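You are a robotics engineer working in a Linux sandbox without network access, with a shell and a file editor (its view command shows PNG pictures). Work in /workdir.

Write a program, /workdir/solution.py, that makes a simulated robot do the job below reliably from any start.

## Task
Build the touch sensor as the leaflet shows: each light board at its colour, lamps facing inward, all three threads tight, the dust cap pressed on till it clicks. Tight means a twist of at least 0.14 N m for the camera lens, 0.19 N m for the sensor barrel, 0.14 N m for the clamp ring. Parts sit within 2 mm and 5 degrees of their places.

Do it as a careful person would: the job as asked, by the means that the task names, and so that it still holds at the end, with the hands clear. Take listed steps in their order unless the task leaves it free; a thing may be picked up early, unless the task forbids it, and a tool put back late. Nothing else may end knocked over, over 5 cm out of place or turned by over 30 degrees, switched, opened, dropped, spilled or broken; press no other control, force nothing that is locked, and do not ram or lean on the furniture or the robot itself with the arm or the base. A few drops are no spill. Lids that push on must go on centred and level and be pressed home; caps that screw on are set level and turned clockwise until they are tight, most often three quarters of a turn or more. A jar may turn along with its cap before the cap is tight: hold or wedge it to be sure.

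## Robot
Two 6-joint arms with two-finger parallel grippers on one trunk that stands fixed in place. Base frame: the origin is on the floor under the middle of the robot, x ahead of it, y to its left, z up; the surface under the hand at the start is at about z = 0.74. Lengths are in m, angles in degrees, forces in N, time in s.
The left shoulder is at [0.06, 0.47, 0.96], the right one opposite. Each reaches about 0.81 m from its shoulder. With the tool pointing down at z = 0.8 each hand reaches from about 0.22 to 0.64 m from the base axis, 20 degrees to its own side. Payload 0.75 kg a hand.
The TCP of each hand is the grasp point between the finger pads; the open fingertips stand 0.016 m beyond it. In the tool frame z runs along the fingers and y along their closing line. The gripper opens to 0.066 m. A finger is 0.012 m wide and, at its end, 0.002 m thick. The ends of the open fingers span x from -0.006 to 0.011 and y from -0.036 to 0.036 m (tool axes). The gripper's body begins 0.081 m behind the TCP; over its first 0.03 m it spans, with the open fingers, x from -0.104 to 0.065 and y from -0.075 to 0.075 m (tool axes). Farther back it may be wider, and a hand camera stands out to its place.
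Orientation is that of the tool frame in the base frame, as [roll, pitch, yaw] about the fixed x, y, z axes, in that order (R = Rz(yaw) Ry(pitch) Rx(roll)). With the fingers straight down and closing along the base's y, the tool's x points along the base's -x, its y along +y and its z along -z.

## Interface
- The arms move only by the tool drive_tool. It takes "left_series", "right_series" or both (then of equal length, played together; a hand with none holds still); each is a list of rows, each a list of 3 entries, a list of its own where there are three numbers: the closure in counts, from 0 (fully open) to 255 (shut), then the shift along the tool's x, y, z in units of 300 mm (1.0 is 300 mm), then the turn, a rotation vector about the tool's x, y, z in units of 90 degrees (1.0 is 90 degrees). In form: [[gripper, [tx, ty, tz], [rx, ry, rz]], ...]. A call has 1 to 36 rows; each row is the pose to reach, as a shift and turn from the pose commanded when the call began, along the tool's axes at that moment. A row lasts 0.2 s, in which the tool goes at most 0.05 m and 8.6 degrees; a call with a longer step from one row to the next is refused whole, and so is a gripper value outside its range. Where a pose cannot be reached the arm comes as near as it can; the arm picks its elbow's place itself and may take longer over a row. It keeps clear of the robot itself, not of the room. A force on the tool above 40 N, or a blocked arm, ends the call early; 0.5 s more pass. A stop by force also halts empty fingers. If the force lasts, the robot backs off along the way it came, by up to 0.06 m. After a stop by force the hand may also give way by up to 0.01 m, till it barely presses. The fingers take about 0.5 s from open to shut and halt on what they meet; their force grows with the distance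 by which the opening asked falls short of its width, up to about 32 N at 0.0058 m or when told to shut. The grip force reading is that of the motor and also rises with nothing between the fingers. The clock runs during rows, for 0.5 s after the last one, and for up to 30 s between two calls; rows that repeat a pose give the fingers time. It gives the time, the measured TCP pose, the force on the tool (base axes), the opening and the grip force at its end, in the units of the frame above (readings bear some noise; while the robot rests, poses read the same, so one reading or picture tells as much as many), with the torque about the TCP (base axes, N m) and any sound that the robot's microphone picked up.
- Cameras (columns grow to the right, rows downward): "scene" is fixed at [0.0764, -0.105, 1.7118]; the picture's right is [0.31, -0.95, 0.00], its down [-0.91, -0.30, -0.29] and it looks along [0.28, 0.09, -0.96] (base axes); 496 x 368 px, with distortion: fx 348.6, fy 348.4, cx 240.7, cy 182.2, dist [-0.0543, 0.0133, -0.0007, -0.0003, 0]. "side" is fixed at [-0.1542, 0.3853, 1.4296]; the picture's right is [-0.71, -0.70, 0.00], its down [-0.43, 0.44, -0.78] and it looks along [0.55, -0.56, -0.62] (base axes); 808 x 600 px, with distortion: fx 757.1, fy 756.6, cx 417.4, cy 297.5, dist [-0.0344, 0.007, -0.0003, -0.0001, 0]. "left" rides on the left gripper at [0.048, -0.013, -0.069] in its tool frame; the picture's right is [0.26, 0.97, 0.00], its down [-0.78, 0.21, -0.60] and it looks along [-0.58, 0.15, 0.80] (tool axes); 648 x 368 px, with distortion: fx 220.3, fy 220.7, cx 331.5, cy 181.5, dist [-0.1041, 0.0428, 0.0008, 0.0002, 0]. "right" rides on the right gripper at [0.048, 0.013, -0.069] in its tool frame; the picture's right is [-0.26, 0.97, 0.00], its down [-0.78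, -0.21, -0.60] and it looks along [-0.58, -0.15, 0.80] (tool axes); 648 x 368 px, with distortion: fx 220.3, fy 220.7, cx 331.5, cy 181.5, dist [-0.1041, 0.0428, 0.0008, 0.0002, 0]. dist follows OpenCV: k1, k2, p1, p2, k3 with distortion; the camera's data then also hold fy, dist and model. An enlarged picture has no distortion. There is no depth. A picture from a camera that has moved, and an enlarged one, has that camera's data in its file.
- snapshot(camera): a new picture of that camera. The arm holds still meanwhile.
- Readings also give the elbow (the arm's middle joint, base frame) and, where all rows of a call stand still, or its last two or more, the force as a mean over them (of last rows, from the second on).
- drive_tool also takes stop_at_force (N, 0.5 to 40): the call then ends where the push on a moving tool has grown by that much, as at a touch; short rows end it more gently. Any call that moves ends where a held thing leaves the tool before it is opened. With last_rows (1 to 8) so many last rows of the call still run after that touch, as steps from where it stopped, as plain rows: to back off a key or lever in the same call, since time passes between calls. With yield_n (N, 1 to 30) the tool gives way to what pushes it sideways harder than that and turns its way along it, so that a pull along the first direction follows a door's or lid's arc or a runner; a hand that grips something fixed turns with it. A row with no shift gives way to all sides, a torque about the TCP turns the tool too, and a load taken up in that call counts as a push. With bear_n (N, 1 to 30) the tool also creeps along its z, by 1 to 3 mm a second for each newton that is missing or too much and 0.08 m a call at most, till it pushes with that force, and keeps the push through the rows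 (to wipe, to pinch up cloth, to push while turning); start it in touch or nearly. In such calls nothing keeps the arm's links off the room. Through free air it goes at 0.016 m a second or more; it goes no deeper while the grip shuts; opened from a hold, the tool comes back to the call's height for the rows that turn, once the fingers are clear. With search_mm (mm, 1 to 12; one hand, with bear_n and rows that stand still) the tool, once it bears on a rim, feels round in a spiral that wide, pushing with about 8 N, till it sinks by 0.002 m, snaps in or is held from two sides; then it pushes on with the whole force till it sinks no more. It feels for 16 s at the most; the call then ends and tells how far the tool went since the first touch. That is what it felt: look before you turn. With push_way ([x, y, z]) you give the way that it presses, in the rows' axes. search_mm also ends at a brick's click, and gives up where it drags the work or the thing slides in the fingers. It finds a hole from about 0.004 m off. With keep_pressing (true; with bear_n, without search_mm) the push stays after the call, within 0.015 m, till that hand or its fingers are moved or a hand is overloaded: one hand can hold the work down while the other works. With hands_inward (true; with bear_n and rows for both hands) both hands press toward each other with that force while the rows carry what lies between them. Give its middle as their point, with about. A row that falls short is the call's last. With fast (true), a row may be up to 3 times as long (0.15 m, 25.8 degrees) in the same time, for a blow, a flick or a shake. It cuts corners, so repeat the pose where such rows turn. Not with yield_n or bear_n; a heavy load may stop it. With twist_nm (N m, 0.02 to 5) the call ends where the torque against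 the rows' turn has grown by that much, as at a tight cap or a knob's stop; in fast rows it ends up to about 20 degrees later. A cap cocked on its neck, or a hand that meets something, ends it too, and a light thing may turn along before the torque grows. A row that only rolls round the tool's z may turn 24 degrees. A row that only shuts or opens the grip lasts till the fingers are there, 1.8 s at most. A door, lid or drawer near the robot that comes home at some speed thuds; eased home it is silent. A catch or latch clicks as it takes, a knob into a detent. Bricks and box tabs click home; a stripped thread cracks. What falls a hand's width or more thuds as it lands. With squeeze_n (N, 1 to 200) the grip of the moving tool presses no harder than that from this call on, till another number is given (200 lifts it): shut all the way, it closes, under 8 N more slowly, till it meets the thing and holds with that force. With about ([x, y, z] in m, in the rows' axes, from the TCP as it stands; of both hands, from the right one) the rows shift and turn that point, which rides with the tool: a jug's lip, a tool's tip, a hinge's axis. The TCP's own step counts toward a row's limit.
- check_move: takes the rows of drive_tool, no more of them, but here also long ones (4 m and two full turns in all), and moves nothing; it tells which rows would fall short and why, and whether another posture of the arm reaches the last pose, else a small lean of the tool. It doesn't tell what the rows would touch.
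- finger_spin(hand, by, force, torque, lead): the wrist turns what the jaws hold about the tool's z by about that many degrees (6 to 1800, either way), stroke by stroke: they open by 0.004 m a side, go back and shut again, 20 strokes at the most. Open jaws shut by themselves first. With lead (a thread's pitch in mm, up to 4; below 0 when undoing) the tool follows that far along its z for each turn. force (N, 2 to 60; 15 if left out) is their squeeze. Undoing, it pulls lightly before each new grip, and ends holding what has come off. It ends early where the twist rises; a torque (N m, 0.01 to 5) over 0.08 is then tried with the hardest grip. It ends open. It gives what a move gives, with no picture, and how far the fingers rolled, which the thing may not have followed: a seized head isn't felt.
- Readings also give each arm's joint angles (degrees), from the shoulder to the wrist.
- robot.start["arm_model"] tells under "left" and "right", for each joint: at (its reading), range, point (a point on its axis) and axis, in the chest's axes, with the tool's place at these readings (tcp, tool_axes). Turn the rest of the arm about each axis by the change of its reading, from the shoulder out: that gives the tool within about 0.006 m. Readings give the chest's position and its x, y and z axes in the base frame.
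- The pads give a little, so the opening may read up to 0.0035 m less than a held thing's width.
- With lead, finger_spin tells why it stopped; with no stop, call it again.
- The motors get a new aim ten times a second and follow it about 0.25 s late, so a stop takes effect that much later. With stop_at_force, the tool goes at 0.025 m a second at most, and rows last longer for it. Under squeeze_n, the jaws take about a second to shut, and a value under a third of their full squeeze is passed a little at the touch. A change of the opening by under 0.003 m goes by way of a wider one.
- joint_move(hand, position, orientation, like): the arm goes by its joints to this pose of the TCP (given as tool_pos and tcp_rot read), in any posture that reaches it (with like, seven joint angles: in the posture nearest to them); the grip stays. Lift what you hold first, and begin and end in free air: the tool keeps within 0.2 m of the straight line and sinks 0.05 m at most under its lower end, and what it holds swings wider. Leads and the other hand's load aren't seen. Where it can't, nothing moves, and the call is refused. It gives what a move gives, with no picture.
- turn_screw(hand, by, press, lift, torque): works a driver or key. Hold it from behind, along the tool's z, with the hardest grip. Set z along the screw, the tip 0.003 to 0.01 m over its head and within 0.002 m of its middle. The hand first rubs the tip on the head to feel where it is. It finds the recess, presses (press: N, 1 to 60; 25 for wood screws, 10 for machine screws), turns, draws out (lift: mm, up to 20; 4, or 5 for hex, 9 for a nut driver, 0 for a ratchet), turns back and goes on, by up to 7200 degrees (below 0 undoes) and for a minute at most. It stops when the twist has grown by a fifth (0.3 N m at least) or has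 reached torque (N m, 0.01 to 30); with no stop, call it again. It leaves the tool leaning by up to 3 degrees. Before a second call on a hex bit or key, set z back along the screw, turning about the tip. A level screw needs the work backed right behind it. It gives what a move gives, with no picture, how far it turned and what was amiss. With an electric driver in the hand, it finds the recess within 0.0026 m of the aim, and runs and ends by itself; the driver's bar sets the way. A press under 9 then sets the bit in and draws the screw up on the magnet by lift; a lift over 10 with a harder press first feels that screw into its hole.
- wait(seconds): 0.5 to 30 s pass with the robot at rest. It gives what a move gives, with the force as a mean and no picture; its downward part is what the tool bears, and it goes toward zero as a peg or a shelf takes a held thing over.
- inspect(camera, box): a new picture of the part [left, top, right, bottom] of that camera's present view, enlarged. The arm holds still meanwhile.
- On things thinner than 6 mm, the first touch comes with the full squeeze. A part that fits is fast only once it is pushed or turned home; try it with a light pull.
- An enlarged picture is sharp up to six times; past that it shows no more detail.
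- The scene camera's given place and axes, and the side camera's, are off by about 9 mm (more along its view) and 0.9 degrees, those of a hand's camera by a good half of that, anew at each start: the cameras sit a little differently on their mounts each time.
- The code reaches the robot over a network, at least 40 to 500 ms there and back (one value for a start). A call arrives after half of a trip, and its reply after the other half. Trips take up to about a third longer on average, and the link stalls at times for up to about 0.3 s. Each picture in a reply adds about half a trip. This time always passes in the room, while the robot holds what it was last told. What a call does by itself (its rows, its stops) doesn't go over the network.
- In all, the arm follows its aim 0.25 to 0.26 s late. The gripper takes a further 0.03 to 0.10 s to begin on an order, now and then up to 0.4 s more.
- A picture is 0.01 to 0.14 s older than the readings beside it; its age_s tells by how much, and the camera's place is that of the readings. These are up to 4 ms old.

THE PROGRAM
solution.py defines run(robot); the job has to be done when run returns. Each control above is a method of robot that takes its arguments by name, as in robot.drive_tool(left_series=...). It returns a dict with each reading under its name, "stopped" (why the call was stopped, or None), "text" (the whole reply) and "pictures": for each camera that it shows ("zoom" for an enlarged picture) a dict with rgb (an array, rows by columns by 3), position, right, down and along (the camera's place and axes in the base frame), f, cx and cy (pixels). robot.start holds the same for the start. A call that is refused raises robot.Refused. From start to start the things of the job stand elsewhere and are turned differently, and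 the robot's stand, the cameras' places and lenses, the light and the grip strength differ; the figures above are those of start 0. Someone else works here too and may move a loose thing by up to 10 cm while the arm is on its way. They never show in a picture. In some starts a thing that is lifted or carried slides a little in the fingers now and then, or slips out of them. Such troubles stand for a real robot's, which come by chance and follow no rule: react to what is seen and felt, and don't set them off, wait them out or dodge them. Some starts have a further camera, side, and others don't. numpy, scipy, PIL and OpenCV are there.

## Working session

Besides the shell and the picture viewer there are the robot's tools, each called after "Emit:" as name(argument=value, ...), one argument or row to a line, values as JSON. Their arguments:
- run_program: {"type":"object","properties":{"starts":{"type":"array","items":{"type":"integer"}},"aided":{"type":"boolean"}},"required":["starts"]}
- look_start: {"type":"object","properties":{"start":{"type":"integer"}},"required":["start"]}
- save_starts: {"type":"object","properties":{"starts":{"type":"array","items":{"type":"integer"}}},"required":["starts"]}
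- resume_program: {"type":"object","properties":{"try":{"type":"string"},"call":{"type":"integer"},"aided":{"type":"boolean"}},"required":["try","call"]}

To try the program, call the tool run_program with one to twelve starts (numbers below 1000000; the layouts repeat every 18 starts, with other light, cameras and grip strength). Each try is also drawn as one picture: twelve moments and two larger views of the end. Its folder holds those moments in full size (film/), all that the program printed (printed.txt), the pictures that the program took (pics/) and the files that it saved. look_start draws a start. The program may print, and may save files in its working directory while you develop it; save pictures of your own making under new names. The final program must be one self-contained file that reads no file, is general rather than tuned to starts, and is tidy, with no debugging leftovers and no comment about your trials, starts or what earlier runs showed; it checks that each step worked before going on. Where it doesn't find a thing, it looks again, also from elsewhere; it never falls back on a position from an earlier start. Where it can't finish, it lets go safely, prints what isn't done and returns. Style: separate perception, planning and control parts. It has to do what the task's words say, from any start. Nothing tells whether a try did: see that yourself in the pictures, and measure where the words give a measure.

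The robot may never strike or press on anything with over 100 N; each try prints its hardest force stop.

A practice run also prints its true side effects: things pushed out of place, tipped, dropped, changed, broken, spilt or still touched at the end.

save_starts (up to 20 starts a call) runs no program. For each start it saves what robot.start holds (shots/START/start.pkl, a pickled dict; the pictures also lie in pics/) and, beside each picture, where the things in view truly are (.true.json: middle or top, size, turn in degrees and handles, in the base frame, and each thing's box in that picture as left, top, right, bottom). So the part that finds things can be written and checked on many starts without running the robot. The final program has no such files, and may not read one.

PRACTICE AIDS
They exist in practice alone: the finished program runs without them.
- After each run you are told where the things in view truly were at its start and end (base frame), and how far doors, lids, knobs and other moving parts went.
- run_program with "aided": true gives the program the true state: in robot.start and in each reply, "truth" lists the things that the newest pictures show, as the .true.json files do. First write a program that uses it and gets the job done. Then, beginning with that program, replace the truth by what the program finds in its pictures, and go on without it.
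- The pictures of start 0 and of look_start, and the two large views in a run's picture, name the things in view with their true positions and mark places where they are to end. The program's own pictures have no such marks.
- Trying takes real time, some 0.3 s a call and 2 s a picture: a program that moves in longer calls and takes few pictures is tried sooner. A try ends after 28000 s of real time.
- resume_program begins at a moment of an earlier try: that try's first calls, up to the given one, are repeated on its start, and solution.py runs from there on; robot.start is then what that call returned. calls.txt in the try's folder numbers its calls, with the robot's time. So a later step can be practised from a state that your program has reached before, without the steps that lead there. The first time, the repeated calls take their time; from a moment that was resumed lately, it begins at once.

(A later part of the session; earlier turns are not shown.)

```bash
cd /workdir; cat src/k_control.py src/e_parts.py
```

```text
# ======================================================================
# Control: motions of one hand
# ======================================================================
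ROW_SHIFT, ROW_TURN, MOST_ROWS = 0.048, 8.3 * DEG, 36
JOINT_PACE = np.array([4, 4, 7, 8, 7, 9]) * DEG
JOINT_STIFFNESS = np.array([3, 2.4, 3, 0.75, 1.6, 0.16]) / DEG
JOINT_OVERRUN = np.array([0, 0.13, 0.12, 0, 0, 0]) * DEG


def eased(count):
    """Shares of a way that begin and end slowly."""
    share = np.arange(1, count + 1) / count
    return share ** 2 * (3 - 2 * share)


class Play:
    """The band in which each soft joint may rest, as its angle less its order.

    A joint that moves forward sits at the low edge and one that moves back at the high edge.
    """

    def __init__(self, chain):
        self.chain = chain
        self.learnt = np.zeros((2, 6))

    def edges(self, angles):
        tool = self.chain.pose(angles)
        reach = norm((tool[:3, 3] - WRIST_LENGTH * tool[:3, 2] - self.chain.shoulder)[:2])
        usual = np.array([[-0.18, -0.38 + 1.2 * reach, -0.15, -0.12, -0.1, -0.2],
                          [0.2, 0.28 + 5.1 * reach, 0.8, 0.12, 0.3, 0.2]]) * DEG
        return usual + self.learnt

    def learn(self, angles, lag, moved, rate):
        """Shift the edges toward what the joints showed after they had moved by so much."""
        low, high = self.edges(angles)
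        width = high - low
        clear = np.abs(moved) > 0.08 * DEG + 0.04 * width
        to_low = np.where((clear & (moved > 0)) | (lag < low), lag - low, 0)
        to_high = np.where((clear & (moved < 0)) | (lag > high), lag - high, 0)
        self.learnt += rate * np.array([to_low + 0.7 * to_high, to_high + 0.7 * to_low])
        narrowing = self.learnt[0] - self.learnt[1]
        usual = width + narrowing
        excess = narrowing - np.clip(narrowing, -0.3 * usual, 0.3 * usual)
        self.learnt += np.array([-excess, excess]) / 2


class Hand:
    """Moves one arm's hand to poses in the frame of the sensor's base."""

    def __init__(self, robot, side):
        self.robot = robot
        self.side = side
        self.chain = Chain(robot.start, side)
        self.play = Play(self.chain)
        self.usual_play = None
        self.model = None
        self.closure = 0
        self.snaps = 0
        self.aim = read_pose(robot.start, side)
        self.take(robot.start)

    def take(self, reading):
        self.reading = reading
        self.angles = self.chain.measured(reading)
        self.width = reading[self.side + "_grip_width"]
        self.just_read = True
        self.snaps += bool(re.search("heard:.*(snap|click)", reading.get("text", "")))

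    @property
    def pose(self):
        return self.model.hand(self.angles)

    @property
    def orders(self):
        return self.chain.solve(self.aim, self.angles)

    @property
    def lag(self):
        return self.angles - self.orders

    @property
    def twist(self):
        """The clockwise twist that the hand puts on the base's axis, with the joints' friction in it."""
        tool = self.pose @ inverse(FINGERTIPS)
        turn = tool[:3, :3] @ read_pose(self.reading, self.side)[:3, :3].T
        force, torque = (turn @ self.reading[self.side + key] for key in ("_wrist_force", "_ft_torque"))
        return float((torque + np.cross(tool[:3, 3], force))[2])

    def swing(self, tool):
        """Go by the joints to a pose of the tool in the robot's frame."""
        turn = Rotation.from_matrix(tool[:3, :3]).as_euler("xyz", degrees=True)
        self.take(self.robot.joint_move(hand=self.side, position=tool[:3, 3].tolist(), orientation=turn.tolist()))
        self.aim = tool
        if self.usual_play is not None:
            self.play.learnt, self.usual_play = self.usual_play, None

    def send(self, aims, **options):
        """Order these poses of the tool, one a row; gives the reason if the arm was stopped.

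        After a stop the orders count from where the tool is, so the play centres there until a swing.
        """
        rows = []
        for a, b in zip([self.aim] + aims, aims):
            step = difference(b, a)
            count = int(max(norm(step[:3]) / ROW_SHIFT, norm(step[3:]) / ROW_TURN)) + 1
            rows += [nudged(a, step * (i + 1) / count) for i in range(count)]
        for first in range(0, len(rows), MOST_ROWS):
            steps = [inverse(self.aim) @ aim for aim in rows[first:first + MOST_ROWS]]
            series = [[self.closure, (step[:3, 3] / 0.3).tolist(), (rotation_vector(step[:3, :3]) / (90 * DEG)).tolist()]
                      for step in steps]
            reading = self.robot.drive_tool(**{self.side + "_series": series}, **options)
            self.take(reading)
            self.aim = rows[first:first + MOST_ROWS][-1]
            if reading["stopped"]:
                self.aim = read_pose(reading, self.side)
                if self.usual_play is None:
                    self.usual_play = self.play.learnt.copy()
                self.play.learnt -= self.play.edges(self.angles).mean(axis=0)
                print("   STOPPED", reading["stopped"])  #D
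                return reading["stopped"]
        return None

    def follow(self, path, **options):
        """Go through these joint angles, ordering each joint ahead by its play."""
        before, lag, aims = self.angles, self.lag, []
        for angles in path:
            low, high = self.play.edges(angles)
            step = angles - before
            overrun = JOINT_OVERRUN * np.minimum(np.abs(angles - self.angles) / (0.5 * DEG), 1)
            edge = np.where(step > 0, low + overrun, high - overrun)
            wanted = lag + (edge - lag) * np.minimum(np.abs(step) / (0.06 * DEG), 1)
            if not aims:
                aims.append(self.chain.pose(before - wanted))
            aims.append(self.chain.pose(angles - wanted))
            before, lag = angles, wanted
        moved = path[-1] - (path[-3] if len(path) > 2 else self.angles)
        stopped = self.send(aims, **options)
        if not stopped and np.abs(self.angles - path[-1]).max() < 1.2 * DEG:
            self.play.learn(self.angles, self.lag, moved, 0.12)
        return stopped

    def line(self, poses, pace):
        """Joint angles along straight lines through the poses, at most the pace a row, easing in and out."""
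        corners = [self.pose] + list(poses)
        steps = [difference(b, a) for a, b in zip(corners, poses)]
        ends = np.cumsum([0] + [max(norm(step[:3]), norm(step[3:]) * WRIST_LENGTH, 1e-6) for step in steps])
        path, angles = [], self.angles
        for way in ends[-1] * eased(int(1.5 * ends[-1] / pace) + 2):
            i = min(np.searchsorted(ends, way) - 1, len(steps) - 1)
            angles = self.model.solve(nudged(corners[i], steps[i] * (way - ends[i]) / (ends[i + 1] - ends[i])), angles)
            path.append(angles)
        return path

    def glide(self, poses, pace=15 * MM, **options):
        return self.follow(self.line(poses, pace), **options)

    def sweep(self, postures):
        """Go by the joints through these postures."""
        corners = np.array([self.angles, *postures])
        ends = np.cumsum([0, *(np.abs(np.diff(corners, axis=0)) / JOINT_PACE).max(axis=1) + 1e-6])
        ways = ends[-1] * eased(int(1.5 * ends[-1]) + 2)
        return self.follow(list(np.transpose([np.interp(ways, ends, joint) for joint in corners.T])))

    def slide(self, shifts, pace, **options):
        """Shift the orders through these points, keeping the ordered axes as they are."""
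        corners = np.vstack([np.zeros(3), shifts]) @ self.model.stand(self.model.errors)[:3, :3]
        ends = np.cumsum([0, *np.linalg.norm(np.diff(corners, axis=0), axis=1) + 1e-9])
        ways = np.linspace(0, ends[-1], int(ends[-1] / pace) + 2)[1:]
        points = np.transpose([np.interp(ways, ends, axis) for axis in corners.T])
        return self.send([shifted(self.aim, point) for point in points], **options)

    def line_up(self, goal):
        """Correct the hand sideways till it is plumb with the goal."""
        for _ in range(4):
            miss = difference(goal, self.pose)[:3]
            if norm(miss[:2]) < 0.7 * MM:
                return
            self.glide([shifted(goal, -UP * min(miss[2] + 0.4 * MM, 1.5 * MM))], pace=1.2 * MM)

    def lower(self, goal):
        """Creep down to the goal's height unless something holds the hand up; gives the height left."""
        shoulder_slack = (self.lag - self.play.edges(self.angles)[0])[1]
        if shoulder_slack > 0.5 * DEG and self.pose[2, 3] > goal[2, 3] + 0.8 * MM:
            self.send([self.chain.pose(self.orders + np.eye(6)[1] * (shoulder_slack - 0.2 * DEG))] * 2)
        miss = difference(goal, self.pose)[:3]
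        budget = 4 * MM - miss[2]
        while miss[2] < -0.8 * MM and budget > 0:
            step = min(-miss[2] - 0.2 * MM, budget + 1 * MM)
            self.slide([np.r_[0.6 * miss[:2], -step]], 1.5 * MM)
            budget -= max(step, 1.5 * MM)
            miss = difference(goal, self.pose)[:3]
        return -miss[2]

    def push(self, angles, force, rows):
        """Bear straight down with a force, by winding up the joints that rest at these angles."""
        windup = self.chain.motion(angles)[1][2] * -force / JOINT_STIFFNESS
        low, high = self.play.edges(angles)
        orders = angles + windup - np.clip((low + high) / 2 - 3 * windup, low, high)
        return self.send([self.chain.pose(step) for step in np.linspace(self.orders, orders, rows + 1)[1:]])

    def wind(self, angle):
        """Turn the orders clockwise about the base's axis, whether or not the hand can follow."""
        step = self.model.solve(yawed(-angle) @ self.pose, self.angles) - self.angles
        return self.send([self.chain.pose(self.orders + step * share) for share in (0.5, 1)])

    def relax(self):
        """Order each joint to the middle of its play, where it neither pushes nor creeps."""
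        return self.send([self.chain.pose(self.angles - self.play.edges(self.angles).mean(axis=0))] * 2)

    def grip(self, width, **options):
        self.closure = int(round(255 * (1 - np.clip(width / FULL_OPENING, 0, 1))))
        return self.send([self.aim], **options)

    def look(self, centre=None, radius=None):
        """An enlarged picture of a ball, given in the camera's frame; gives it and the joint angles."""
        view = enlarged(self.robot, self.side, centre, radius)
        self.angles = self.model.angles_at(view, self.angles, self.just_read)
        self.just_read = False
        return view, self.angles
# ======================================================================
# The parts, their places and the ways to hold them
# ======================================================================
LEANS = np.arange(-45, 56, 5) * DEG
FULL_OPENING = 66 * MM
FINGER_GAP = 5 * MM


def shortfall(value, least, enough):
    """A cost that is nil where the value is enough and 1 at the least that will do."""
    return np.maximum((enough - value) / (enough - least), 0) ** 2


def finger_pose(azimuth, lean, low, ahead):
    """The hand's pose with its lowest corner at that height and its tips that far ahead (mm)."""
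    return frame((level(azimuth) * ahead + UP * (low + 5 * abs(np.sin(lean)))) * MM, leaning(azimuth, lean))


def lean_cost(lean):
    return (lean / (45 * DEG)) ** 2 + 0.5 * (lean < 0)


@dataclass
class Hold:
    """Ways to hold a part across one width, and the gap by which each finger opens to let go.

    Each way is the hand's pose in the part's frame, how far the part is left to sink, and a cost.
    """
    width: float
    gap: float
    ways: list

    def opening(self, gap=None):
        return min(self.width + 2 * (gap or self.gap), FULL_OPENING)


def plain_hold(width, deep, shallow, drop=0.0):
    """Ways to hold a part low down or, where its neighbours are in the way, higher up."""
    ways = [(finger_pose(0, lean, low, 3.5 * np.clip(lean / (25 * DEG), -1, 1)), sink * MM, cost + lean_cost(lean))
            for low, sink, cost in ((deep, drop, 0), (shallow, 0, 2)) for lean in LEANS]
    return Hold(width * MM, FINGER_GAP, ways)


def board_hold(azimuths, width, side, lows, gap):
    """Ways to hold a board by two sides of that breadth, high enough to pass the diffuser ring."""
    along, up = np.meshgrid(np.arange(0.25, side, 0.5) - side / 2, np.arange(15.25, 29, 0.5))
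    ways = []
    for azimuth, lean, low, ahead in itertools.product(np.array(azimuths) * DEG, LEANS, lows, (-2, 0, 2, 3.5, 5)):
        pose = finger_pose(azimuth, lean, low, ahead)
        x, _, z = apply(inverse(pose), (along[..., None] * level(azimuth) + up[..., None] * UP) * MM).T / MM
        covered = 0.25 * np.sum((z < 0) & (np.abs(x) < 4.95 - 0.2 * z))
        cost = lean_cost(lean) + shortfall(covered, 2.2 * side ** 0.7 + 2, 5 * side ** 0.7 + 7) * 2
        ways += [(pose, drop * MM, cost + (drop / 4) ** 2) for drop in (0, 2, 3, 4) if cost < 6]
    return Hold(width * MM, gap * MM, ways)


@dataclass
class Thread:
    """A thread: the twist that makes it tight, and the squeezes to run it down, tighten it and try it."""
    torque: float
    running_squeeze: float
    final_squeeze: float
    proof_squeeze: float
    turning: float = 3 * 360 * DEG


@dataclass(eq=False)
class Part:
    """A part: its shape, the room it takes (mm), its holds and its seat.

    Its foot enters at the height of the mouth and comes to rest, until it is screwed or pressed
    home, at the height of the rest. It looks the same from so many sides, or from all with none.
    It is let go with a lean toward its x, and counts as upright up to the most tilt.
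    """
    name: str
    shape: Shape
    bulk: list
    holds: list
    seat: np.ndarray
    rest: float
    mouth: float
    sides: int = 0
    thread: Thread = None
    lean: float = 0.0
    most_tilt: float = 4 * DEG

    def blocks(self, pose):
        return [Block(pose, np.array(half) * MM, radius * MM, top * MM) for *half, radius, top in self.bulk]

    @property
    def height(self):
        return max(top for *_, top in self.bulk) * MM

    @property
    def radius(self):
        return max(np.hypot(x, y) + radius for x, y, radius, _ in self.bulk) * MM

    def seated_at(self, height):
        return shifted(self.seat, UP * (height - self.seat[2, 3]))

    def turns(self, pose):
        """The poses in which the part looks the same as in this one."""
        count = self.sides or 36
        return np.array([pose @ yawed(2 * np.pi * i / count) for i in range(count)])

    def turned_like(self, pose, other):
        """Of the poses in which the part looks the same, the one that is nearest to the other."""
        spin = heading(pose[:3, :3].T @ other[:3, 0])
        return pose @ yawed(spin - wrapped(spin, 2 * np.pi / self.sides) if self.sides else spin)


def round_part(name, shape, bulk, hold, heights, thread=None):
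    seat, rest, mouth = np.array(heights) * MM
    return Part(name, shape, [(0, 0, *step) for step in bulk], [hold], frame(UP * seat), rest, mouth, thread=thread)


BOARD_HOLDS = [board_hold((0, 180), 16, 3, (20, 22, 23.5, 25), 3), board_hold((90, -90), 3.1, 16, (25.2,), 2)]
BOARDS = {colour: Part(colour + " light board", BOARD, [(1.6, 8, 0, 29)], BOARD_HOLDS,
                       yawed(yaw) @ frame(np.array([SLOT_RADIUS, 0, 18.3]) * MM), 18.3 * MM, BOSS_TOP * MM,
                       sides=1, lean=1.6 * DEG, most_tilt=2 * DEG)
          for colour, yaw in SLOT_YAWS.items()}
SENSOR_BARREL = round_part("sensor barrel", BARREL, [(28.5, 36), (26, 42)], plain_hold(57, 18, 26),
                           (16.2, 19, BOSS_TOP), Thread(0.19, 8, 10, 24))
DUST_CAP = round_part("dust cap", CAP, [(22, 17.4)], plain_hold(44, 7, 11), (70.2, 71.5, 80))
PARTS = [
    Part("camera module", MODULE, [(8.9, 8.9, 0, 17.7), (0, 0, 4.7, 22.1)], [plain_hold(17.8, 11, 13)],
         frame(UP * 18 * MM), 18 * MM, BOSS_TOP * MM, sides=4),
    round_part("camera lens", LENS, [(8.2, 12)], plain_hold(16.2, 3.2, 6), (36.2, 38.2, 40.1),
               Thread(0.14, 14, 200, 200)),
    round_part("diffuser ring", DIFFUSER, [(13, 12)], plain_hold(26, 4, 8), (35.9, 35.9, 48.2)),
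    *BOARDS.values(),
    SENSOR_BARREL,
    round_part("clear window", WINDOW, [(23, 12)], plain_hold(46, 6, 8.5, 2.5), (51.7, 51.7, 58.2)),
    round_part("gel dome", DOME, [(22.4, 3.1), (17.9, 14), (13, 18.6)], plain_hold(35.8, 4.8, 7), (63.8, 63.8, 67)),
    round_part("clamp ring", CLAMP, [(29.6, 18)], plain_hold(59, 6, 11), (52.4, 55, 58.2), Thread(0.14, 8, 10, 24)),
    DUST_CAP,
]
BASE_BLOCKS = [Block(frame(np.array([x, y, 0]) * MM), np.array(half) * MM, radius * MM, top * MM)
               for x, y, *half, radius, top in [(0, 0, 48, 51.5, 0, 8), (0, 0, 0, 0, 28.1, 16), (0, 0, 0, 0, 25, BOSS_TOP),
                                                *((x, y, 0, 0, 4, 11) for x in (-40, 40) for y in (-44, 44))]]


@dataclass
class Load:
    """A part in a hand: its pose in the hand's frame, the plan for it and where it came from."""
    part: Part
    held: np.ndarray
    transfer: "Transfer"
    origin: np.ndarray
```

```bash
cd /workdir; cat src/f_bench.py src/h_planning.py
```

```text
# ======================================================================
# Perception: what stands where (from here on, poses are in the frame of the sensor's base)
# ======================================================================
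SURE_SCORE = 1.6


def on_base(pose):
    return norm(pose[:2, 3]) < 30 * MM


class Bench:
    """The places of the base, the rack, the parts and everything else on the table."""

    def __init__(self):
        self.to_robot = None
        self.rack = None
        self.clutter = None
        self.places = {}
        self.misses = []

    def forget_loose_things(self):
        self.rack = self.clutter = None
        self.places = {part: pose for part, pose in self.places.items() if on_base(pose)}

    def missed(self, part):
        """Note that a part is not where it was thought to be."""
        self.misses.append((part, self.places.pop(part)[:3, 3]))

    def take_in(self, overview):
        """Fill in, from an overview, what has no place yet."""
        if self.to_robot is None:
            score, pose = overview.candidates(BASE, 2)[0]
            if score < SURE_SCORE:
                return
            self.to_robot = overview.base_facing(pose)
        self.find_boards(overview)
        self.find_others(overview)
        if self.clutter is None:
            known = [block.within(self.to_robot) for block in self.blocks()]
            self.clutter = Relief(overview.clutter(known), self.to_robot)

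    def find_boards(self, overview):
        score, pose = overview.candidates(RACK, 2)[0]
        if score > SURE_SCORE:
            rack = overview.rack_facing(pose)
            self.rack = inverse(self.to_robot) @ rack
            wanted = [colour for colour, part in BOARDS.items() if part not in self.places]
            for colour, place in overview.boards(rack, wanted).items():
                self.places[BOARDS[colour]] = inverse(self.to_robot) @ place

    def find_others(self, overview):
        offers = []
        for part in PARTS:
            if part not in self.places and part.shape in FACES:
                for score, pose in overview.candidates(part.shape, part.sides):
                    pose = inverse(self.to_robot) @ pose
                    misses = sum(other is part and norm(at - pose[:3, 3]) < 10 * MM for other, at in self.misses)
                    offers.append((score - 0.1 * misses, part, pose))
        for score, part, pose in sorted(offers, key=lambda offer: -offer[0]):
            room = min(block.distance(pose[:3, 3]) for block in self.blocks())
            if score > SURE_SCORE and part not in self.places and room > part.radius / 2:
                self.places[part] = pose
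                print("  found", part.name, "%.2f" % score, f1(pose[:3, 3] / MM))  #D

    def blocks(self, without=None):
        blocks = list(BASE_BLOCKS)
        if self.rack is not None:
            blocks.append(Block(self.rack, np.array([20, 68]) * MM, 0, 17 * MM))
        return blocks + [block for part, pose in self.places.items() if part is not without
                         for block in part.blocks(pose)]

    def obstacles(self, without=None):
        return self.blocks(without) + ([self.clutter] if self.clutter else [])

    def solids(self, near, without):
        """The solids around a point that may hide a shape from a hand's camera."""
        things = [(BASE, BASE, np.eye(4)), (RACK, RACK, self.rack)]
        things += [(part, part.shape, pose) for part, pose in self.places.items()]
        return [solid for thing, shape, pose in things
                if thing is not without and pose is not None and norm((pose[:3, 3] - near)[:2]) < 0.14
                for solid in placed(shape.solids, pose)]


class Eye:
    """Measures things with the camera of one hand."""

    def __init__(self, hand, bench):
        self.hand = hand
        self.bench = bench

    @property
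    def model(self):
        return self.hand.model

    def blockers(self, without, load=None):
        in_hand = finger_shape(self.hand.width).solids + (placed(load.part.shape.solids, load.held) if load else [])
        camera = self.model.camera(self.hand.angles)
        return (placed(in_hand, inverse(self.model.mount()))
                + placed(self.bench.solids(camera[:3, 3], without), inverse(camera)))

    def study_base(self, load=None):
        """Find the base and let the arm's model learn from it; tells whether it was found."""
        base = Estimate(np.eye(4), spread(0.6 * MM, 0.3 * DEG))
        rough = self.model.expected(self.hand.angles, base)
        view, angles = self.hand.look(rough.position, 0.06 + 2 * rough.doubt)
        guess, blockers = self.model.expected(angles, base), self.blockers(BASE, load)
        fit = search(view, BASE, guess.pose, guess.covariance, blockers)[0]
        fit = refine(view, BASE, fit.pose, spread(10 * MM, 3 * DEG), blockers, (3, 2))
        found = fit.support > 0.6 and fit.count > 60
        trace(self, "base", fit, guess.pose, BASE, blockers)  #D
        if found:
            self.model.learn(angles, fit)
        return found

    def study_fingers(self):
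        """Find the empty fingers and let the arm's model learn how its camera is mounted."""
        guess = self.model.expected(None, Estimate(np.eye(4), spread(0.5 * MM, 0.3 * DEG)))
        view, _ = self.hand.look(guess.position, 0.05)
        shape = finger_shape(self.hand.width)
        fit = search(view, shape, guess.pose, guess.covariance)[0]
        fit = refine(view, shape, fit.pose, spread(3 * MM, 1 * DEG), (), (3, 2))
        trace(self, "fingers", fit, guess.pose, shape, ())  #D
        if fit.support > 0.5:
            self.model.learn(None, fit)
        return fit.support > 0.5

    def fit_part(self, part, estimate, turns, in_hand, others=()):
        """A part's pose in the base's or the hand's frame, near the estimate or the others; None if it isn't seen."""
        rough = self.model.expected(None if in_hand else self.hand.angles, estimate)
        ball = np.hypot(part.radius, part.height / 2) + 2.5 * rough.doubt
        view, angles = self.hand.look(apply(rough.pose, UP * part.height / 2), ball)
        guess, *others = (self.model.expected(None if in_hand else angles, each) for each in (estimate, *others))
        camera = self.model.mount() if in_hand else self.model.camera(angles)
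        blockers, turns = self.blockers(part), [camera[:3, :3].T @ turn for turn in turns]
        near = search(view, part.shape, guess.pose, guess.covariance / 9, blockers, tries=2)[0]
        fits = search(view, part.shape, guess.pose, guess.covariance, blockers, turns)
        fits += [search(view, part.shape, other.pose, other.covariance, blockers, tries=2)[0] for other in others]
        best = max(fits, key=lambda fit: fit.merit)
        fit = near if near.merit > best.merit - 0.02 else best
        trace(self, part.name + " held" * in_hand, fit, guess.pose, part.shape, self.blockers(part))  #D
        return camera @ fit.pose if fit.support > 0.45 and fit.count > 20 else None

    def standing(self, part, pose, doubt):
        """The pose of a part that stands on the table or in the rack, about that near to the pose."""
        tilts, spin = ((2, 5), 2) if part.sides == 1 else ((0.4, 0.4), 5)
        estimate = Estimate(pose, spread(np.array([doubt, doubt, 0.8 * MM]), np.array([*tilts, spin]) * DEG, pose[:3, :3]))
        turns = [UP * angle * DEG for angle in ((-8, 0, 8) if part.sides > 1 else (0,))]
        found = self.fit_part(part, estimate, turns, False)
        if found is None or part.sides == 1:
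            return found
        return yawed(heading((found if part.sides else pose)[:3, 0]), found[:3, 3])

    def seated(self, part, pose):
        """The pose of a part that was left in this pose on the base; a round one may lie cocked on a rim."""
        estimate = Estimate(pose, spread(np.array([1, 1, 2]) * MM, np.array([2, 4, 2]) * DEG, pose[:3, :3]))
        cocked = [Estimate(nudged(pose, np.r_[UP * part.radius, level(azimuth)] * 8 * DEG), spread(0.8 * MM, 3 * DEG))
                  for azimuth in np.arange(0, 360, 60) * DEG if not part.sides]
        return self.fit_part(part, estimate, [pose[:3, 1] * angle * DEG for angle in (-4, 0, 4)], False, cocked)

    def in_fingers(self, load):
        """The pose of a held part in the hand's frame; it may have slid or swung between the pads."""
        estimate = Estimate(load.held, spread(np.array([2, 0.4, 2]) * MM, np.array([1.5, 6, 1.5]) * DEG))
        return self.fit_part(load.part, estimate, [np.array([0, angle * DEG, 0]) for angle in (-8, 0, 8)], True)
# ======================================================================
# Planning
# ======================================================================
NO_WAY = 40
TRAVEL_ROOM = 14 * MM
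OVER_LOOSE_PARTS = max(part.height for part in PARTS) + 5 * MM
STUDY_VIEWS = [(0, 10, 120, 0), (-55, 8, 80, 10), (-45, 30, 70, 15), (0, 35, 70, 20),
               (50, 28, 70, 15), (60, 5, 80, 0), (0, -10, 90, -5), (10, 18, 60, 20)]


def hand_balls(width, camera_side):
    """Rows (centre, radius, wanted clearance) of balls that cover the hand."""
    balls = []
    for side, back in itertools.product((1, -1), (0, 2, 4, 6.5, 9, 12, 16, 22, 30, 42, 58)):
        corners = np.array(finger_corners(width, side, back))
        points = [*corners, corners[:2].mean(axis=0), corners[2:].mean(axis=0)]
        balls += [(*point, 0, 2.5 + back / 10) for point in points]
    balls += [(x, y, -112, 16, 12) for x in (-12, 5) for y in (-60, -30, 0, 30, 60)]
    balls += [(x, side * (width / MM / 2 + 14), -82, 16, 10) for x in (-16, 10) for side in (1, -1)]
    balls += [(52, 13 * camera_side, -99, 14, 12), (-88, -14, -128, 24, 12), (-88, 14, -128, 24, 12),
              (-50, 0, -135, 22, 12), (0, 0, -145, 42, 15), (0, 0, -200, 42, 15)]
    return np.array(balls) * MM


class Reach:
    """Judges and chooses poses of one hand among obstacles."""

    def __init__(self, model, obstacles):
        self.model = model
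        self.obstacles = obstacles

    def strain(self, angles):
        """The cost of coming near a joint's end, a straight elbow or a straight wrist."""
        chain = self.model.chain
        room = np.minimum(angles - chain.limits[:, 0], chain.limits[:, 1] - angles) / DEG
        elbow = (angles[:, 2] - chain.rest[2] + chain.rest_bends[2]) / DEG
        costs = shortfall(np.c_[room, elbow, angles[:, 4] / DEG],
                          np.array([3, 1, 3, 25, 3, 5, 32, 14]), np.array([10, 5, 10, 90, 15, 15, 56, 40]))
        return costs @ [1, 1, 1, 1, 1, 1, 4, 2] + NO_WAY * (costs.max(axis=1) > 1)

    def reaches(self, pose):
        return self.strain(self.model.postures(pose[None]))[0] < NO_WAY

    def clearance(self, poses, balls):
        """How far each ball of the hand is from the nearest obstacle, for each pose."""
        points = np.einsum("nij,mj->nmi", poses[:, :3, :3], balls[:, :3]) + poses[:, None, :3, 3]
        low, high = points.min(axis=(0, 1)), points.max(axis=(0, 1))
        clear = points[..., 2]
        for obstacle in self.obstacles:
            if obstacle.distance((low + high) / 2) < norm(high - low) / 2 + 0.06:
                clear = np.minimum(clear, obstacle.distance(points))
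        return clear - balls[:, 3]

    def balls(self, *widths):
        return np.unique(np.vstack([hand_balls(width, np.sign(self.model.mount()[1, 3])) for width in widths]), axis=0)

    def cost(self, poses, *widths):
        """The cost of each pose, with the fingers at these openings."""
        flat, balls = np.reshape(poses, (-1, 4, 4)), self.balls(*widths)
        cost = self.strain(self.model.postures(flat))
        possible = cost < NO_WAY
        if possible.any():
            cost[possible] += 3 * shortfall(self.clearance(flat[possible], balls) / balls[:, 4], 0.15, 1).max(axis=1)
        return cost.reshape(np.shape(poses)[:-2])

    def raised(self, pose, height):
        """The pose at that height or above, drawn in toward the shoulder till the elbow is well bent."""
        pose = shifted(pose, UP * max(height - pose[2, 3], 0))
        wrist = apply(pose @ inverse(FINGERTIPS), -UP * WRIST_LENGTH) - self.model.shoulder
        spare = norm(wrist[:2]) - np.sqrt(max((0.93 * sum(self.model.chain.links)) ** 2 - wrist[2] ** 2, 0.01))
        return shifted(pose, -max(spare, 0) * level(heading(wrist)))

    def route(self, start, goal, width, load=None):
        """Joint angles that lead up from a pose, across as low as is safe, and down to the goal."""
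        balls = self.balls(width)
        if load:
            corners = np.vstack([block.corners(0) for block in load.part.blocks(load.held)])
            balls = np.r_[balls, np.c_[corners, np.zeros((len(corners), 2))]]
        for height in np.arange(0.04, 0.3, 0.012):
            ends = self.model.postures(np.array([self.raised(start, height), self.raised(goal, height), goal]))
            poses = np.array([self.model.hand(angles) for angles in np.linspace(ends[0], ends[1], 25)])
            lowest = min(apply(pose, balls[:, :3])[:, 2].min() for pose in poses)
            if lowest > OVER_LOOSE_PARTS and self.clearance(poses, balls).min() > TRAVEL_ROOM:
                break
        return [ends[0], ends[1], self.model.solve(goal, ends[2])]

    def viewpoint(self, target, swing, lean, height, steeper):
        """A free pose from which the hand's camera sees a point; angles in degrees, height in mm."""
        azimuth = heading(target - self.model.shoulder) + swing * DEG
        pose = frame(axes=leaning(azimuth, lean * DEG))
        camera = pose @ self.model.mount()
        dip = np.arctan2(-camera[2, 2], norm(camera[:2, 2])) + steeper * DEG
        position = target - level(azimuth) * (height * MM + camera[2, 3] - target[2]) / np.tan(dip) - camera[:3, 3]
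        for rise in np.arange(0, 0.1, 0.01):
            view = self.raised(shifted(pose, np.r_[position[:2], 0]), height * MM + rise)
            if self.clearance(view[None], self.balls(FULL_OPENING)).min() > TRAVEL_ROOM + 2 * self.model.doubt:
                break
        return view


@dataclass
class Transfer:
    """How one hand is to take a part and put it down: its grip, and its poses at both ends."""
    side: str
    hold: Hold
    grip: np.ndarray
    drop: float
    pick: np.ndarray
    place: np.ndarray
    cost: float


def best_transfer(reaches, part, start, failed=()):
    """The cheapest way to take a part to its seat with one hand, shunning the picks that failed."""
    goal = part.seated_at(part.rest)
    options = []
    for (side, reach), hold in itertools.product(reaches.items(), part.holds):
        grips, drops, costs = map(np.array, zip(*hold.ways))
        picks, places = (part.turns(pose) @ grips[:, None] for pose in (start, goal))
        places[..., 2, 3] += drops[:, None]
        at_pick = reach.cost(picks, hold.width, hold.opening(FINGER_GAP))
        at_place = reach.cost(places, hold.width, hold.opening())
        if part.thread:
            at_place = np.max([np.roll(at_place, step, axis=1) for step in range(4)], axis=0)
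        for cost, poses in ((at_pick, picks), (at_place, places)):
            cost += 0.1 * np.abs(reach.model.postures(poses.reshape(-1, 4, 4))[:, 3]).reshape(cost.shape)
        for pose in failed:
            at_pick += np.exp(-4 * (3 - np.einsum("gtij,ij->gt", picks[..., :3, :3], pose[:3, :3])))
        totals = costs + at_pick.min(axis=1) + at_place.min(axis=1)
        best = totals.argmin()
        options.append(Transfer(side, hold, grips[best], drops[best], picks[best, at_pick[best].argmin()],
                                places[best, at_place[best].argmin()], totals[best]))
    return min(options, key=lambda option: option.cost)


@dataclass
class Turning:
    """How one hand is to turn a part on the base's axis: its grip, and the angle it can sweep from there."""
    side: str
    grip: np.ndarray
    sweep: float
    cost: float


def best_turning(reaches, part, in_use):
    """The grip that allows long clockwise strokes with little lean; the side in use is preferred."""
    hold, angles = part.holds[0], np.arange(0, -720, -5) * DEG
    options = []
    for (side, reach), (grip, _, cost) in itertools.product(reaches.items(), hold.ways):
        grips = np.array([yawed(angle) @ grip for angle in angles])
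        runs, count = ndimage.label(reach.cost(part.seat @ grips, hold.width, hold.opening()) < 2.5)
        if count:
            run = np.flatnonzero(runs == np.bincount(runs)[1:].argmax() + 1)
            sweep = angles[run[0]] - angles[run[-1]]
            total = cost + 200 * DEG / (sweep + DEG) + 0.3 * (side != in_use)
            options.append(Turning(side, grips[run[0]], sweep, total))
    return min(options, key=lambda option: option.cost)


def best_press(reaches, point):
    """The side and the pose in which shut fingers can best press down on a point."""
    leans = LEANS[LEANS >= 0]
    poses = np.array([[shifted(finger_pose(azimuth, lean, 0, 4 * min(lean / (10 * DEG), 1)), point)
                       for azimuth in np.arange(0, 360, 10) * DEG] for lean in leans])
    options = []
    for side, reach in reaches.items():
        twisted = np.abs(reach.model.postures(poses.reshape(-1, 4, 4))[:, [3, 5]]).sum(axis=1)
        costs = (reach.cost(poses, 0) + lean_cost(leans)[:, None]).ravel() + 0.3 * twisted
        options.append((costs.min(), side, poses.reshape(-1, 4, 4)[costs.argmin()]))
    return min(options, key=lambda option: option[0])[1:]
```

```bash
cd /workdir; for s in 23 25 29 30 31 33 21 20; do echo == $s; grep -E "^PRESS|   push|INSPECT dust cap|Trying" runs/041_start$s/out.txt | awk '/^PRESS/{p=1} p' | cut -c1-160 | head -24; done
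```

```text
== 23
PRESS left t 1311
   push 3 [ 2.  -0.2 -1.2][-0.8 -0.9  0.1] [-6.7  6.6  7.9] 
   push 5 [ 2.1 -0.2 -1.4][-0.8 -0.9  0.1] [ 4.8 -6.6 14.2] 
   push 7 [ 2.2 -0.3 -1.5][-1.  -0.9  0. ] [ 1.7 -2.5 16.4] 
   push 9 [ 2.2 -0.3 -1.6][-1.  -1.   0.1] [ 11.9 -14.   22.5] 
   push 11 [ 2.2 -0.2 -1.6][-0.9 -1.   0. ] [ 6.7 -8.  23.1] 
  INSPECT dust cap [-0.  -0.1  0.1][ 0.3  0.5 -0. ] TRUTH [448.   0.] z [71. 88.] yaw 104.0 tilt 0
== 25
PRESS right t 1432
   push 3 [-0.5  1.4 -1.3][ 0.6 -0.2  0.2] [-1.8 -2.4 11.1] ['heard: snap']
  INSPECT dust cap [0.3 0.  0.3][-0.5 -0.  -0. ] TRUTH [448.   0.] z [71. 88.] yaw 81.0 tilt 0
== 29
PRESS left t 1193
   push 3 [-0.6  0.6 -1.6][ 0.  -0.  -0.1] [  9.5 -11.   13.3] ['heard: snap']
  INSPECT dust cap [ 0.1 -0.1  0.7][-0.4  0.1  0. ] TRUTH [448.  50.] z [71. 88.] yaw -41.0 tilt 0
== 30
PRESS left t 1425
   push 3 [ 1.1  0.2 -0.9][-0.6 -0.6  0.1] [-5.   5.7 10.5] 
   push 5 [ 1.1  0.2 -0.9][-0.6 -0.6  0.1] [ 6.3 -9.9 17.6] 
   push 7 [ 0.9  0.5 -0.7][-0.6 -0.5  0.1] [ 1.7 -2.2 18.3] 
   push 9 [ 1.   0.4 -0.8][-0.7 -0.6  0.1] [ 4.  -5.4 21.4] 
   push 11 [ 1.1  0.5 -0.8][-0.7 -0.6  0.1] [ 7.  -8.4 26.7] 
  INSPECT dust cap [-0.1 -0.   0. ][-0.1  0.5  0. ] TRUTH [448.   0.] z [71. 88.] yaw -57.0 tilt 0
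== 31
PRESS right t 1582
   push 3 [ 0.1  1.7 -1.4][ 0.2 -0.3  0. ] [-3.8 -5.7  9.5] 
   push 5 [ 0.2  1.7 -1.5][ 0.2 -0.4  0.1] [ 6.4  7.3 15.2] 
   push 7 [ 0.2  1.7 -1.6][ 0.4 -0.2  0.1] [-1.9 -2.8 15.8] 
   push 9 [ 0.2  1.6 -1.6][ 0.3 -0.2  0.1] [ 1.6  1.1 17.1] 
   push 11 [ 0.3  1.6 -1.8][ 0.3 -0.3  0.1] [ 0.7  0.3 23. ] 
  INSPECT dust cap [0.2 0.  0.1][-0.5  0.3  0. ] TRUTH [448.   0.] z [71. 88.] yaw 171.0 tilt 0
== 33
PRESS right t 1268
   push 3 [ 0.7  0.2 -0.8][ 0.7 -0.4 -0.1] [-1.6 -1.5 11.6] 
   push 5 [ 0.8  0.2 -1. ][ 0.5 -0.4 -0.2] [ -9.1 -11.8  12.1] 
   push 7 [ 1.   0.2 -1.2][ 0.5 -0.5 -0.2] [ 9.  10.3 20.1] 
   push 9 [ 0.8  0.1 -1.2][ 0.5 -0.4 -0.2] [ 7.4  8.4 21.5] 
   push 11 [ 0.9  0.1 -1.3][ 0.6 -0.3 -0.2] [ 0.2 -0.5 22.9] 
  INSPECT dust cap [-0.1 -0.2  0.1][ 0.3  0.3 -0. ] TRUTH [448.   0.] z [71. 88.] yaw 88.0 tilt 0
== 21
PRESS right t 1483
   push 3 [ 0.7  1.7 -1.3][ 0.8 -0.5 -0. ] [ 1.5 -0.4 11.8] 
   push 5 [ 0.7  1.7 -1.4][ 0.9 -0.5 -0. ] [ 1.1  2.8 13.9] 
   push 7 [ 0.7  1.7 -1.5][ 1.  -0.4  0. ] [-2.  -0.7 17.3] 
   push 9 [ 0.6  1.8 -1.6][ 0.9 -0.5  0. ] [-3.4 -3.4 19. ] 
   push 11 [ 0.6  1.6 -1.6][ 0.9 -0.4  0.1] [-5.1 -5.8 19.7] 
  INSPECT dust cap [-0.1 -0.2  0.1][ 0.5  0.2 -0. ] TRUTH [448.   0.] z [71. 88.] yaw -7.0 tilt 0
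== 20
PRESS left t 1336
   push 3 [ 0.7 -0.7 -1.3][-0.4 -0.4 -0. ] [-4.5  4.8  9.6] 
   push 5 [ 0.8 -0.8 -1.5][-0.5 -0.4 -0. ] [  7.7 -11.5  16.1] 
   push 7 [ 0.8 -0.8 -1.6][-0.5 -0.5 -0. ] [ 6.5 -8.1 18.9] 
   push 9 [ 0.8 -0.8 -1.7][-0.4 -0.6  0. ] [ 10.7 -12.8  22. ] 
   push 11 [ 0.7 -0.6 -1.8][-0.5 -0.4 -0. ] [-4.   2.8 20.9] 
  INSPECT dust cap [-0.1  0.   0.5][-0.6  0.   0. ] TRUTH [448.   0.] z [71. 88.] yaw 175.0 tilt 0
```

```bash
cd /workdir; for s in 28 34 35; do echo == $s; awk '/^PLACE dust cap/{p=1} p' runs/041_start$s/out.txt | cut -c1-170 | head -32;  grep -c snap runs/041_start$s/out.txt; done; ls runs/041_start28 runs/041_start28/film
```

```text
== 28
PLACE dust cap r55 c3.0 t 1702
  travel#906 left [ 0.4  0.1 -0.3][-0.  -0.1 -0.1] [-29.1 -12.6 111.6   2.6  81.7 -10.3]
  travel#908 right [-0.5  0.6  1.4][0.3 0.1 0.1] [ 39.   58.8  62.7 -65.9  35.9  98. ]
   see#909 dust cap 0.87 91 [ 2.2 -4.7  0.2][ 0.  -0.7 -0. ]
   see#910 dust cap 0.83 91 [ 0.1 -0.  -0. ][-0.2 -0.8 -0. ]
  at grip [0.1 0.7 0.2][ 0.6 -0.1 -0. ]
  gripped 42.9 18.8
  travel#919 right [ 1.  -1.   1.6][-0.2 -0.2  0.1] [ 37.7  53.   58.1  62.3  29.7 -70.3]
   see#921 base 0.00 0 [0. 0. 0.][0. 0. 0.]
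   see#922 dust cap held 0.75 85 [ 0.6  0.2 -0.4][-0.  -1.   0.1]
   sunk#923 to 84.5 [-1.1 -0.4 83. ][-0.2 -0.1  0.1]
   lined up#925 [ 0.  -0.5  2.1][-0.3 -0.1  0.2]
   inside#926 [ 0.3 -0.5  0.7][-0.2 -0.2  0.2]
   sunk#927 to 73.0 [ 0.3 -0.9 72.8][-0.  -0.3  0.1]
   see#930 dust cap held 0.78 85 [ 0.1  0.1 -0.1][-0.1 -0.   0.1]
   entered#930 [-1.  -0.2  0.2][-0.1 -0.1  0. ]
   see#935 base 0.00 0 [0. 0. 0.][0. 0. 0.]
   see#936 dust cap 0.85 91 [-0.5  0.5  0.4][ 0.7 -0.3  0. ]
  INSPECT dust cap [0.3 0.7 0.4][-0.  -0.7  0. ] TRUTH [548.  50.] z [72. 89.] yaw -18.0 tilt 0
KEEP press the dust cap on call 936
PRESS left t 1758
  travel#937 right [ 1.2 -0.   1.7][-0.2 -0.5  0. ] [-30.1 -13.7 112.9   6.5  80.1  -8.3]
  travel#939 left [-1.1  0.9 -0.4][-0.   0.1  0.1] [39.8 44.7 61.8  1.9 44.2 -1.1]
   push 3 [ 1.2 -0.1 -0.4][-0.2 -0.5  0. ] [-2.6  2.6 10.4] 
   push 5 [ 1.2 -0.  -0.4][-0.2 -0.6  0. ] [-4.4  3.6 11.8] 
   push 7 [ 1.3  0.  -0.5][-0.2 -0.6  0. ] [ 14.3 -11.4  18.7] 
   push 9 [ 1.3  0.2 -0.5][-0.2 -0.6  0. ] [ 9.8 -7.9 20.9] 
   push 11 [ 1.3  0.3 -0.5][-0.2 -0.6  0. ] [ 5.8 -6.2 21.5] 
   see#959 base 0.95 38 [-0.1  0.1 -0.1][0.3 0.5 0. ]
   see#960 dust cap 0.77 90 [ 0.4 -0.   1.3][-0.  -0.2 -0. ]
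  INSPECT dust cap [ 0.1 -0.4  1.3][-0.2 -0.  -0. ] TRUTH [549.  50.] z [72. 89.] yaw -18.0 tilt 0
  travel#961 left [ 0.6  0.2 -0.7][-0.2 -0.  -0.3] [ 37.8  45.6  54.8   5.7  76.4 -44.7]
0
== 34
PLACE dust cap r25 c0.4 t 1612
  travel#731 right [1.1 0.  2.5][-0.1 -0.2  0. ] [  34.2   48.    69.8   25.5   69.9 -105.9]
   see#732 dust cap 0.82 90 [-0.6 -1.2  0. ][ 0.  -0.1  0. ]
   see#733 dust cap 0.80 90 [-0.1 -0.1  0. ][ 0.  -0.1 -0. ]
  at grip [-0.2  0.6 -0.9][0.1 0.3 0.1]
  gripped 42.6 19.0
  travel#743 right [-0.5  1.   1. ][ 0.1 -0.1 -0.2] [50.6 42.4 65.9 -1.6 48.9  3.5]
   see#745 base 0.90 67 [ 0.3 -0.3  0.1][ 0.2 -0.   0. ]
   see#746 dust cap held 0.71 88 [-0.3 -0.   0.1][-0.2 -0.4  0.1]
   sunk#747 to 84.5 [ 1.3 -1.3 85.2][-0.1 -0.2  0.1]
   lined up#751 [ 0.  -0.8  2. ][ 0.1 -0.1 -0.3]
   inside#753 [ 0.5 -0.2  0.3][ 0.2  0.  -0.2]
   sunk#754 to 73.0 [-0.4 -0.5 72. ][-0.1 -0.   0. ]
   see#755 dust cap held 0.71 88 [ 0. -0. -0.][ 0.2 -0.1 -0.1]
   entered#755 [-0.5 -0.5  0.6][-0.2 -0.2  0.1]
   see#760 base 0.89 73 [ 0.3  0.1 -0.2][ 0.1 -0.2 -0.1]
   see#761 dust cap 0.79 90 [-0.1  0.2  0.2][ 0.3 -0.3 -0. ]
  INSPECT dust cap [ 0.2 -0.   0.2][-0.4 -0.1 -0. ] TRUTH [448.   0.] z [72. 89.] yaw 103.0 tilt 0
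KEEP press the dust cap on call 761
PRESS right t 1676
  travel#762 right [-0.9 -0.8 -1.8][-0.2  0.1  0.1] [50.4 42.1 65.7 -1.2 49.6  2.8]
   push 3 [2.4 1.5 0.2][ 0.7 -0.2 -0.1] [ 5.4  5.2 11.4] 
   push 5 [2.4 1.4 0.2][ 0.5 -0.4 -0.2] [-2.5 -1.9 11. ] 
   push 7 [2.5 1.3 0.2][ 0.6 -0.3 -0.2] [ 2.9  4.2 16.6] 
   push 9 [2.5 1.2 0.2][ 0.6 -0.3 -0.2] [-4.1 -5.4 18.1] 
   push 11 [2.5 1.1 0.2][ 0.6 -0.3 -0.2] [ 4.6  5.6 21.2] 
   see#779 base 0.89 66 [0.1 0.3 0. ][-0.2 -0.2 -0.1]
   see#780 dust cap 0.77 90 [0.2 0.6 1.6][ 0.  -0.1 -0. ]
  INSPECT dust cap [ 0.4 -0.5  1.6][-0.1  0.  -0. ] TRUTH [448.   0.] z [72. 89.] yaw 103.0 tilt 0
  travel#781 right [0.  0.9 0.6][0.1 0.1 0.2] [50.6 46.1 54.  -4.2 78.3 43.6]
   see#782 base 0.90 170 [ 0.2  0.2 -0.1][0.1 0.1 0. ]
   see#783 dust cap 0.74 60 [0.4 0.5 1.4][ 0.3  0.1 -0. ]
0
== 35
PLACE dust cap r20 c0.4 t 1279
  travel#717 right [0.5 2.  1.5][ 0.2 -0.2  0.1] [ 30.   43.3  78.   15.9  42.7 -45.8]
   see#718 dust cap 0.80 89 [ 0.9 -0.5  0.1][ 0.  -0.1  0. ]
   see#719 dust cap 0.77 89 [-0.  -0.   0.2][ 0. -0. -0.]
  at grip [1.2 2.7 0.2][ 0.5 -0.2 -0. ]
  gripped 42.8 19.2
  travel#727 right [-1.1  0.2 -0.5][-0.3  0.1  0. ] [51.  44.2 60.9 -0.7 55.1  0.6]
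   see#729 base 0.85 97 [0.  0.  0.1][ 0.3 -0.4 -0.1]
   see#730 dust cap held 0.65 78 [ 1.1 -0.   4.4][-0.8  0.4  0.3]
   sunk#731 to 84.5 [-0.5  0.5 84.1][ 0.2 -0.  -0.2]
   lined up#731 [-0.5  0.4  4.1][ 0.2 -0.  -0.2]
   inside#732 [-0.6  0.7  0.8][ 0.2 -0.1 -0.2]
   sunk#733 to 73.0 [-0.7  0.1 74.6][ 0.   0.1 -0.1]
   see#735 dust cap held 0.58 77 [ 0.2  0.  -0.3][ 0.1  0.2 -0.1]
   entered#735 [-0.3 -0.5  0.6][-0.2  0.  -0.1]
   see#740 base 0.84 91 [ 0.1 -0.3 -0.1][ 0.2 -0.4 -0.1]
   see#741 dust cap 0.65 89 [-0.  -0.2  0.2][ 0.2 -0.2 -0. ]
  INSPECT dust cap [-0.2  0.1  0.2][-0.3 -0.2 -0. ] TRUTH [448.   0.] z [72. 89.] yaw 174.0 tilt 0
KEEP press the dust cap on call 741
PRESS right t 1314
  travel#742 right [-0.2  0.2 -1.1][-0.2 -0.  -0.1] [51.2 40.8 67.9 -1.6 46.   1.3]
   push 3 [ 1.8  2.6 -0.1][ 0.7 -0.3  0.1] [10.9 12.8 14.7] 
   push 5 [ 1.8  2.5 -0.1][ 0.7 -0.3  0.1] [ 5.   6.  14.3] 
   push 7 [ 1.8  2.4 -0.2][ 0.7 -0.2  0.1] [ 0.1 -0.3 16.6] 
   push 9 [ 1.8  2.3 -0.2][ 0.7 -0.2  0.1] [-0.9 -2.6 18.1] 
   push 11 [ 1.9  2.4 -0.4][ 0.7 -0.3  0.1] [ 9.8  9.9 25.2] 
   see#762 base 0.86 58 [ 0.1 -0.4 -0.1][0.2 0.5 0.2]
   see#763 dust cap 0.68 89 [ 0.1 -0.4  1.2][ 0.4 -0.4 -0. ]
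  INSPECT dust cap [-0.4  0.   1.2][-0.5 -0.3 -0. ] TRUTH [448.   0.] z [72. 89.] yaw 174.0 tilt 0
  travel#764 right [-0.1  0.3  1.6][-0.  -0.1 -0.2] [51.3 45.9 54.  -4.4 75.8 41.2]
   see#765 base 0.80 173 [ 0.1 -0.   0. ][ 0.2 -0.1 -0. ]
   see#766 dust cap 0.70 69 [ 0.1 -0.3  1.4][ 0.3 -0.4 -0. ]
0
runs/041_start28:
calls.txt
film
film.png
keep_114.pkl
keep_219.pkl
keep_249.pkl
keep_335.pkl
keep_429.pkl
keep_461.pkl
keep_468.pkl
keep_497.pkl
keep_53.pkl
keep_602.pkl
keep_628.pkl
keep_661.pkl
keep_699.pkl
keep_83.pkl
keep_905.pkl
keep_936.pkl
log.pkl
out.txt
pics
printed.txt
solution.py

runs/041_start28/film:
00_0s.png
01_53s.png
02_112s.png
03_178s.png
04_291s.png
05_456s.png
06_740s.png
07_911s.png
08_1122s.png
09_1398s.png
10_1722s.png
11_2105s.png
```

```bash
cd /workdir; cat /tmp/c.py; for s in 23 25 29 30 31 33 21 20 28 34 35; do echo == $s; grep -E "VERDICT" -A3 runs/041_start$s/out.txt | cut -c1-600; done | head -60
```

```text
import pickle,sys,numpy as np
r,side,a,b=sys.argv[1],sys.argv[2],int(sys.argv[3]),int(sys.argv[4])
L=pickle.load(open(f'/workdir/runs/{r}/log.pkl','rb'))
for e in L:
    if e['tag']=='call' and a<=e['n']<=b and e['name']!='inspect':
        R=e['r']; s=e['args'].get(side+'_series',[[None]])
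        print(e['n'],len(s),s[-1][0],'t%.1f'%R['t'],(np.array(R[side+'_tool_pos'])*1000).round(1),R[side+'_wrist_force'],'w',R[side+'_grip_width'],R[side+'_gripper_force'],[l[:90] for l in R['text'].split('\n') if 'heard' in l or 'stopped' in l] or '')
== 23
== 25
== 29
== 30
== 31
== 33
== 21
== 20
== 28
== 34
== 35
```

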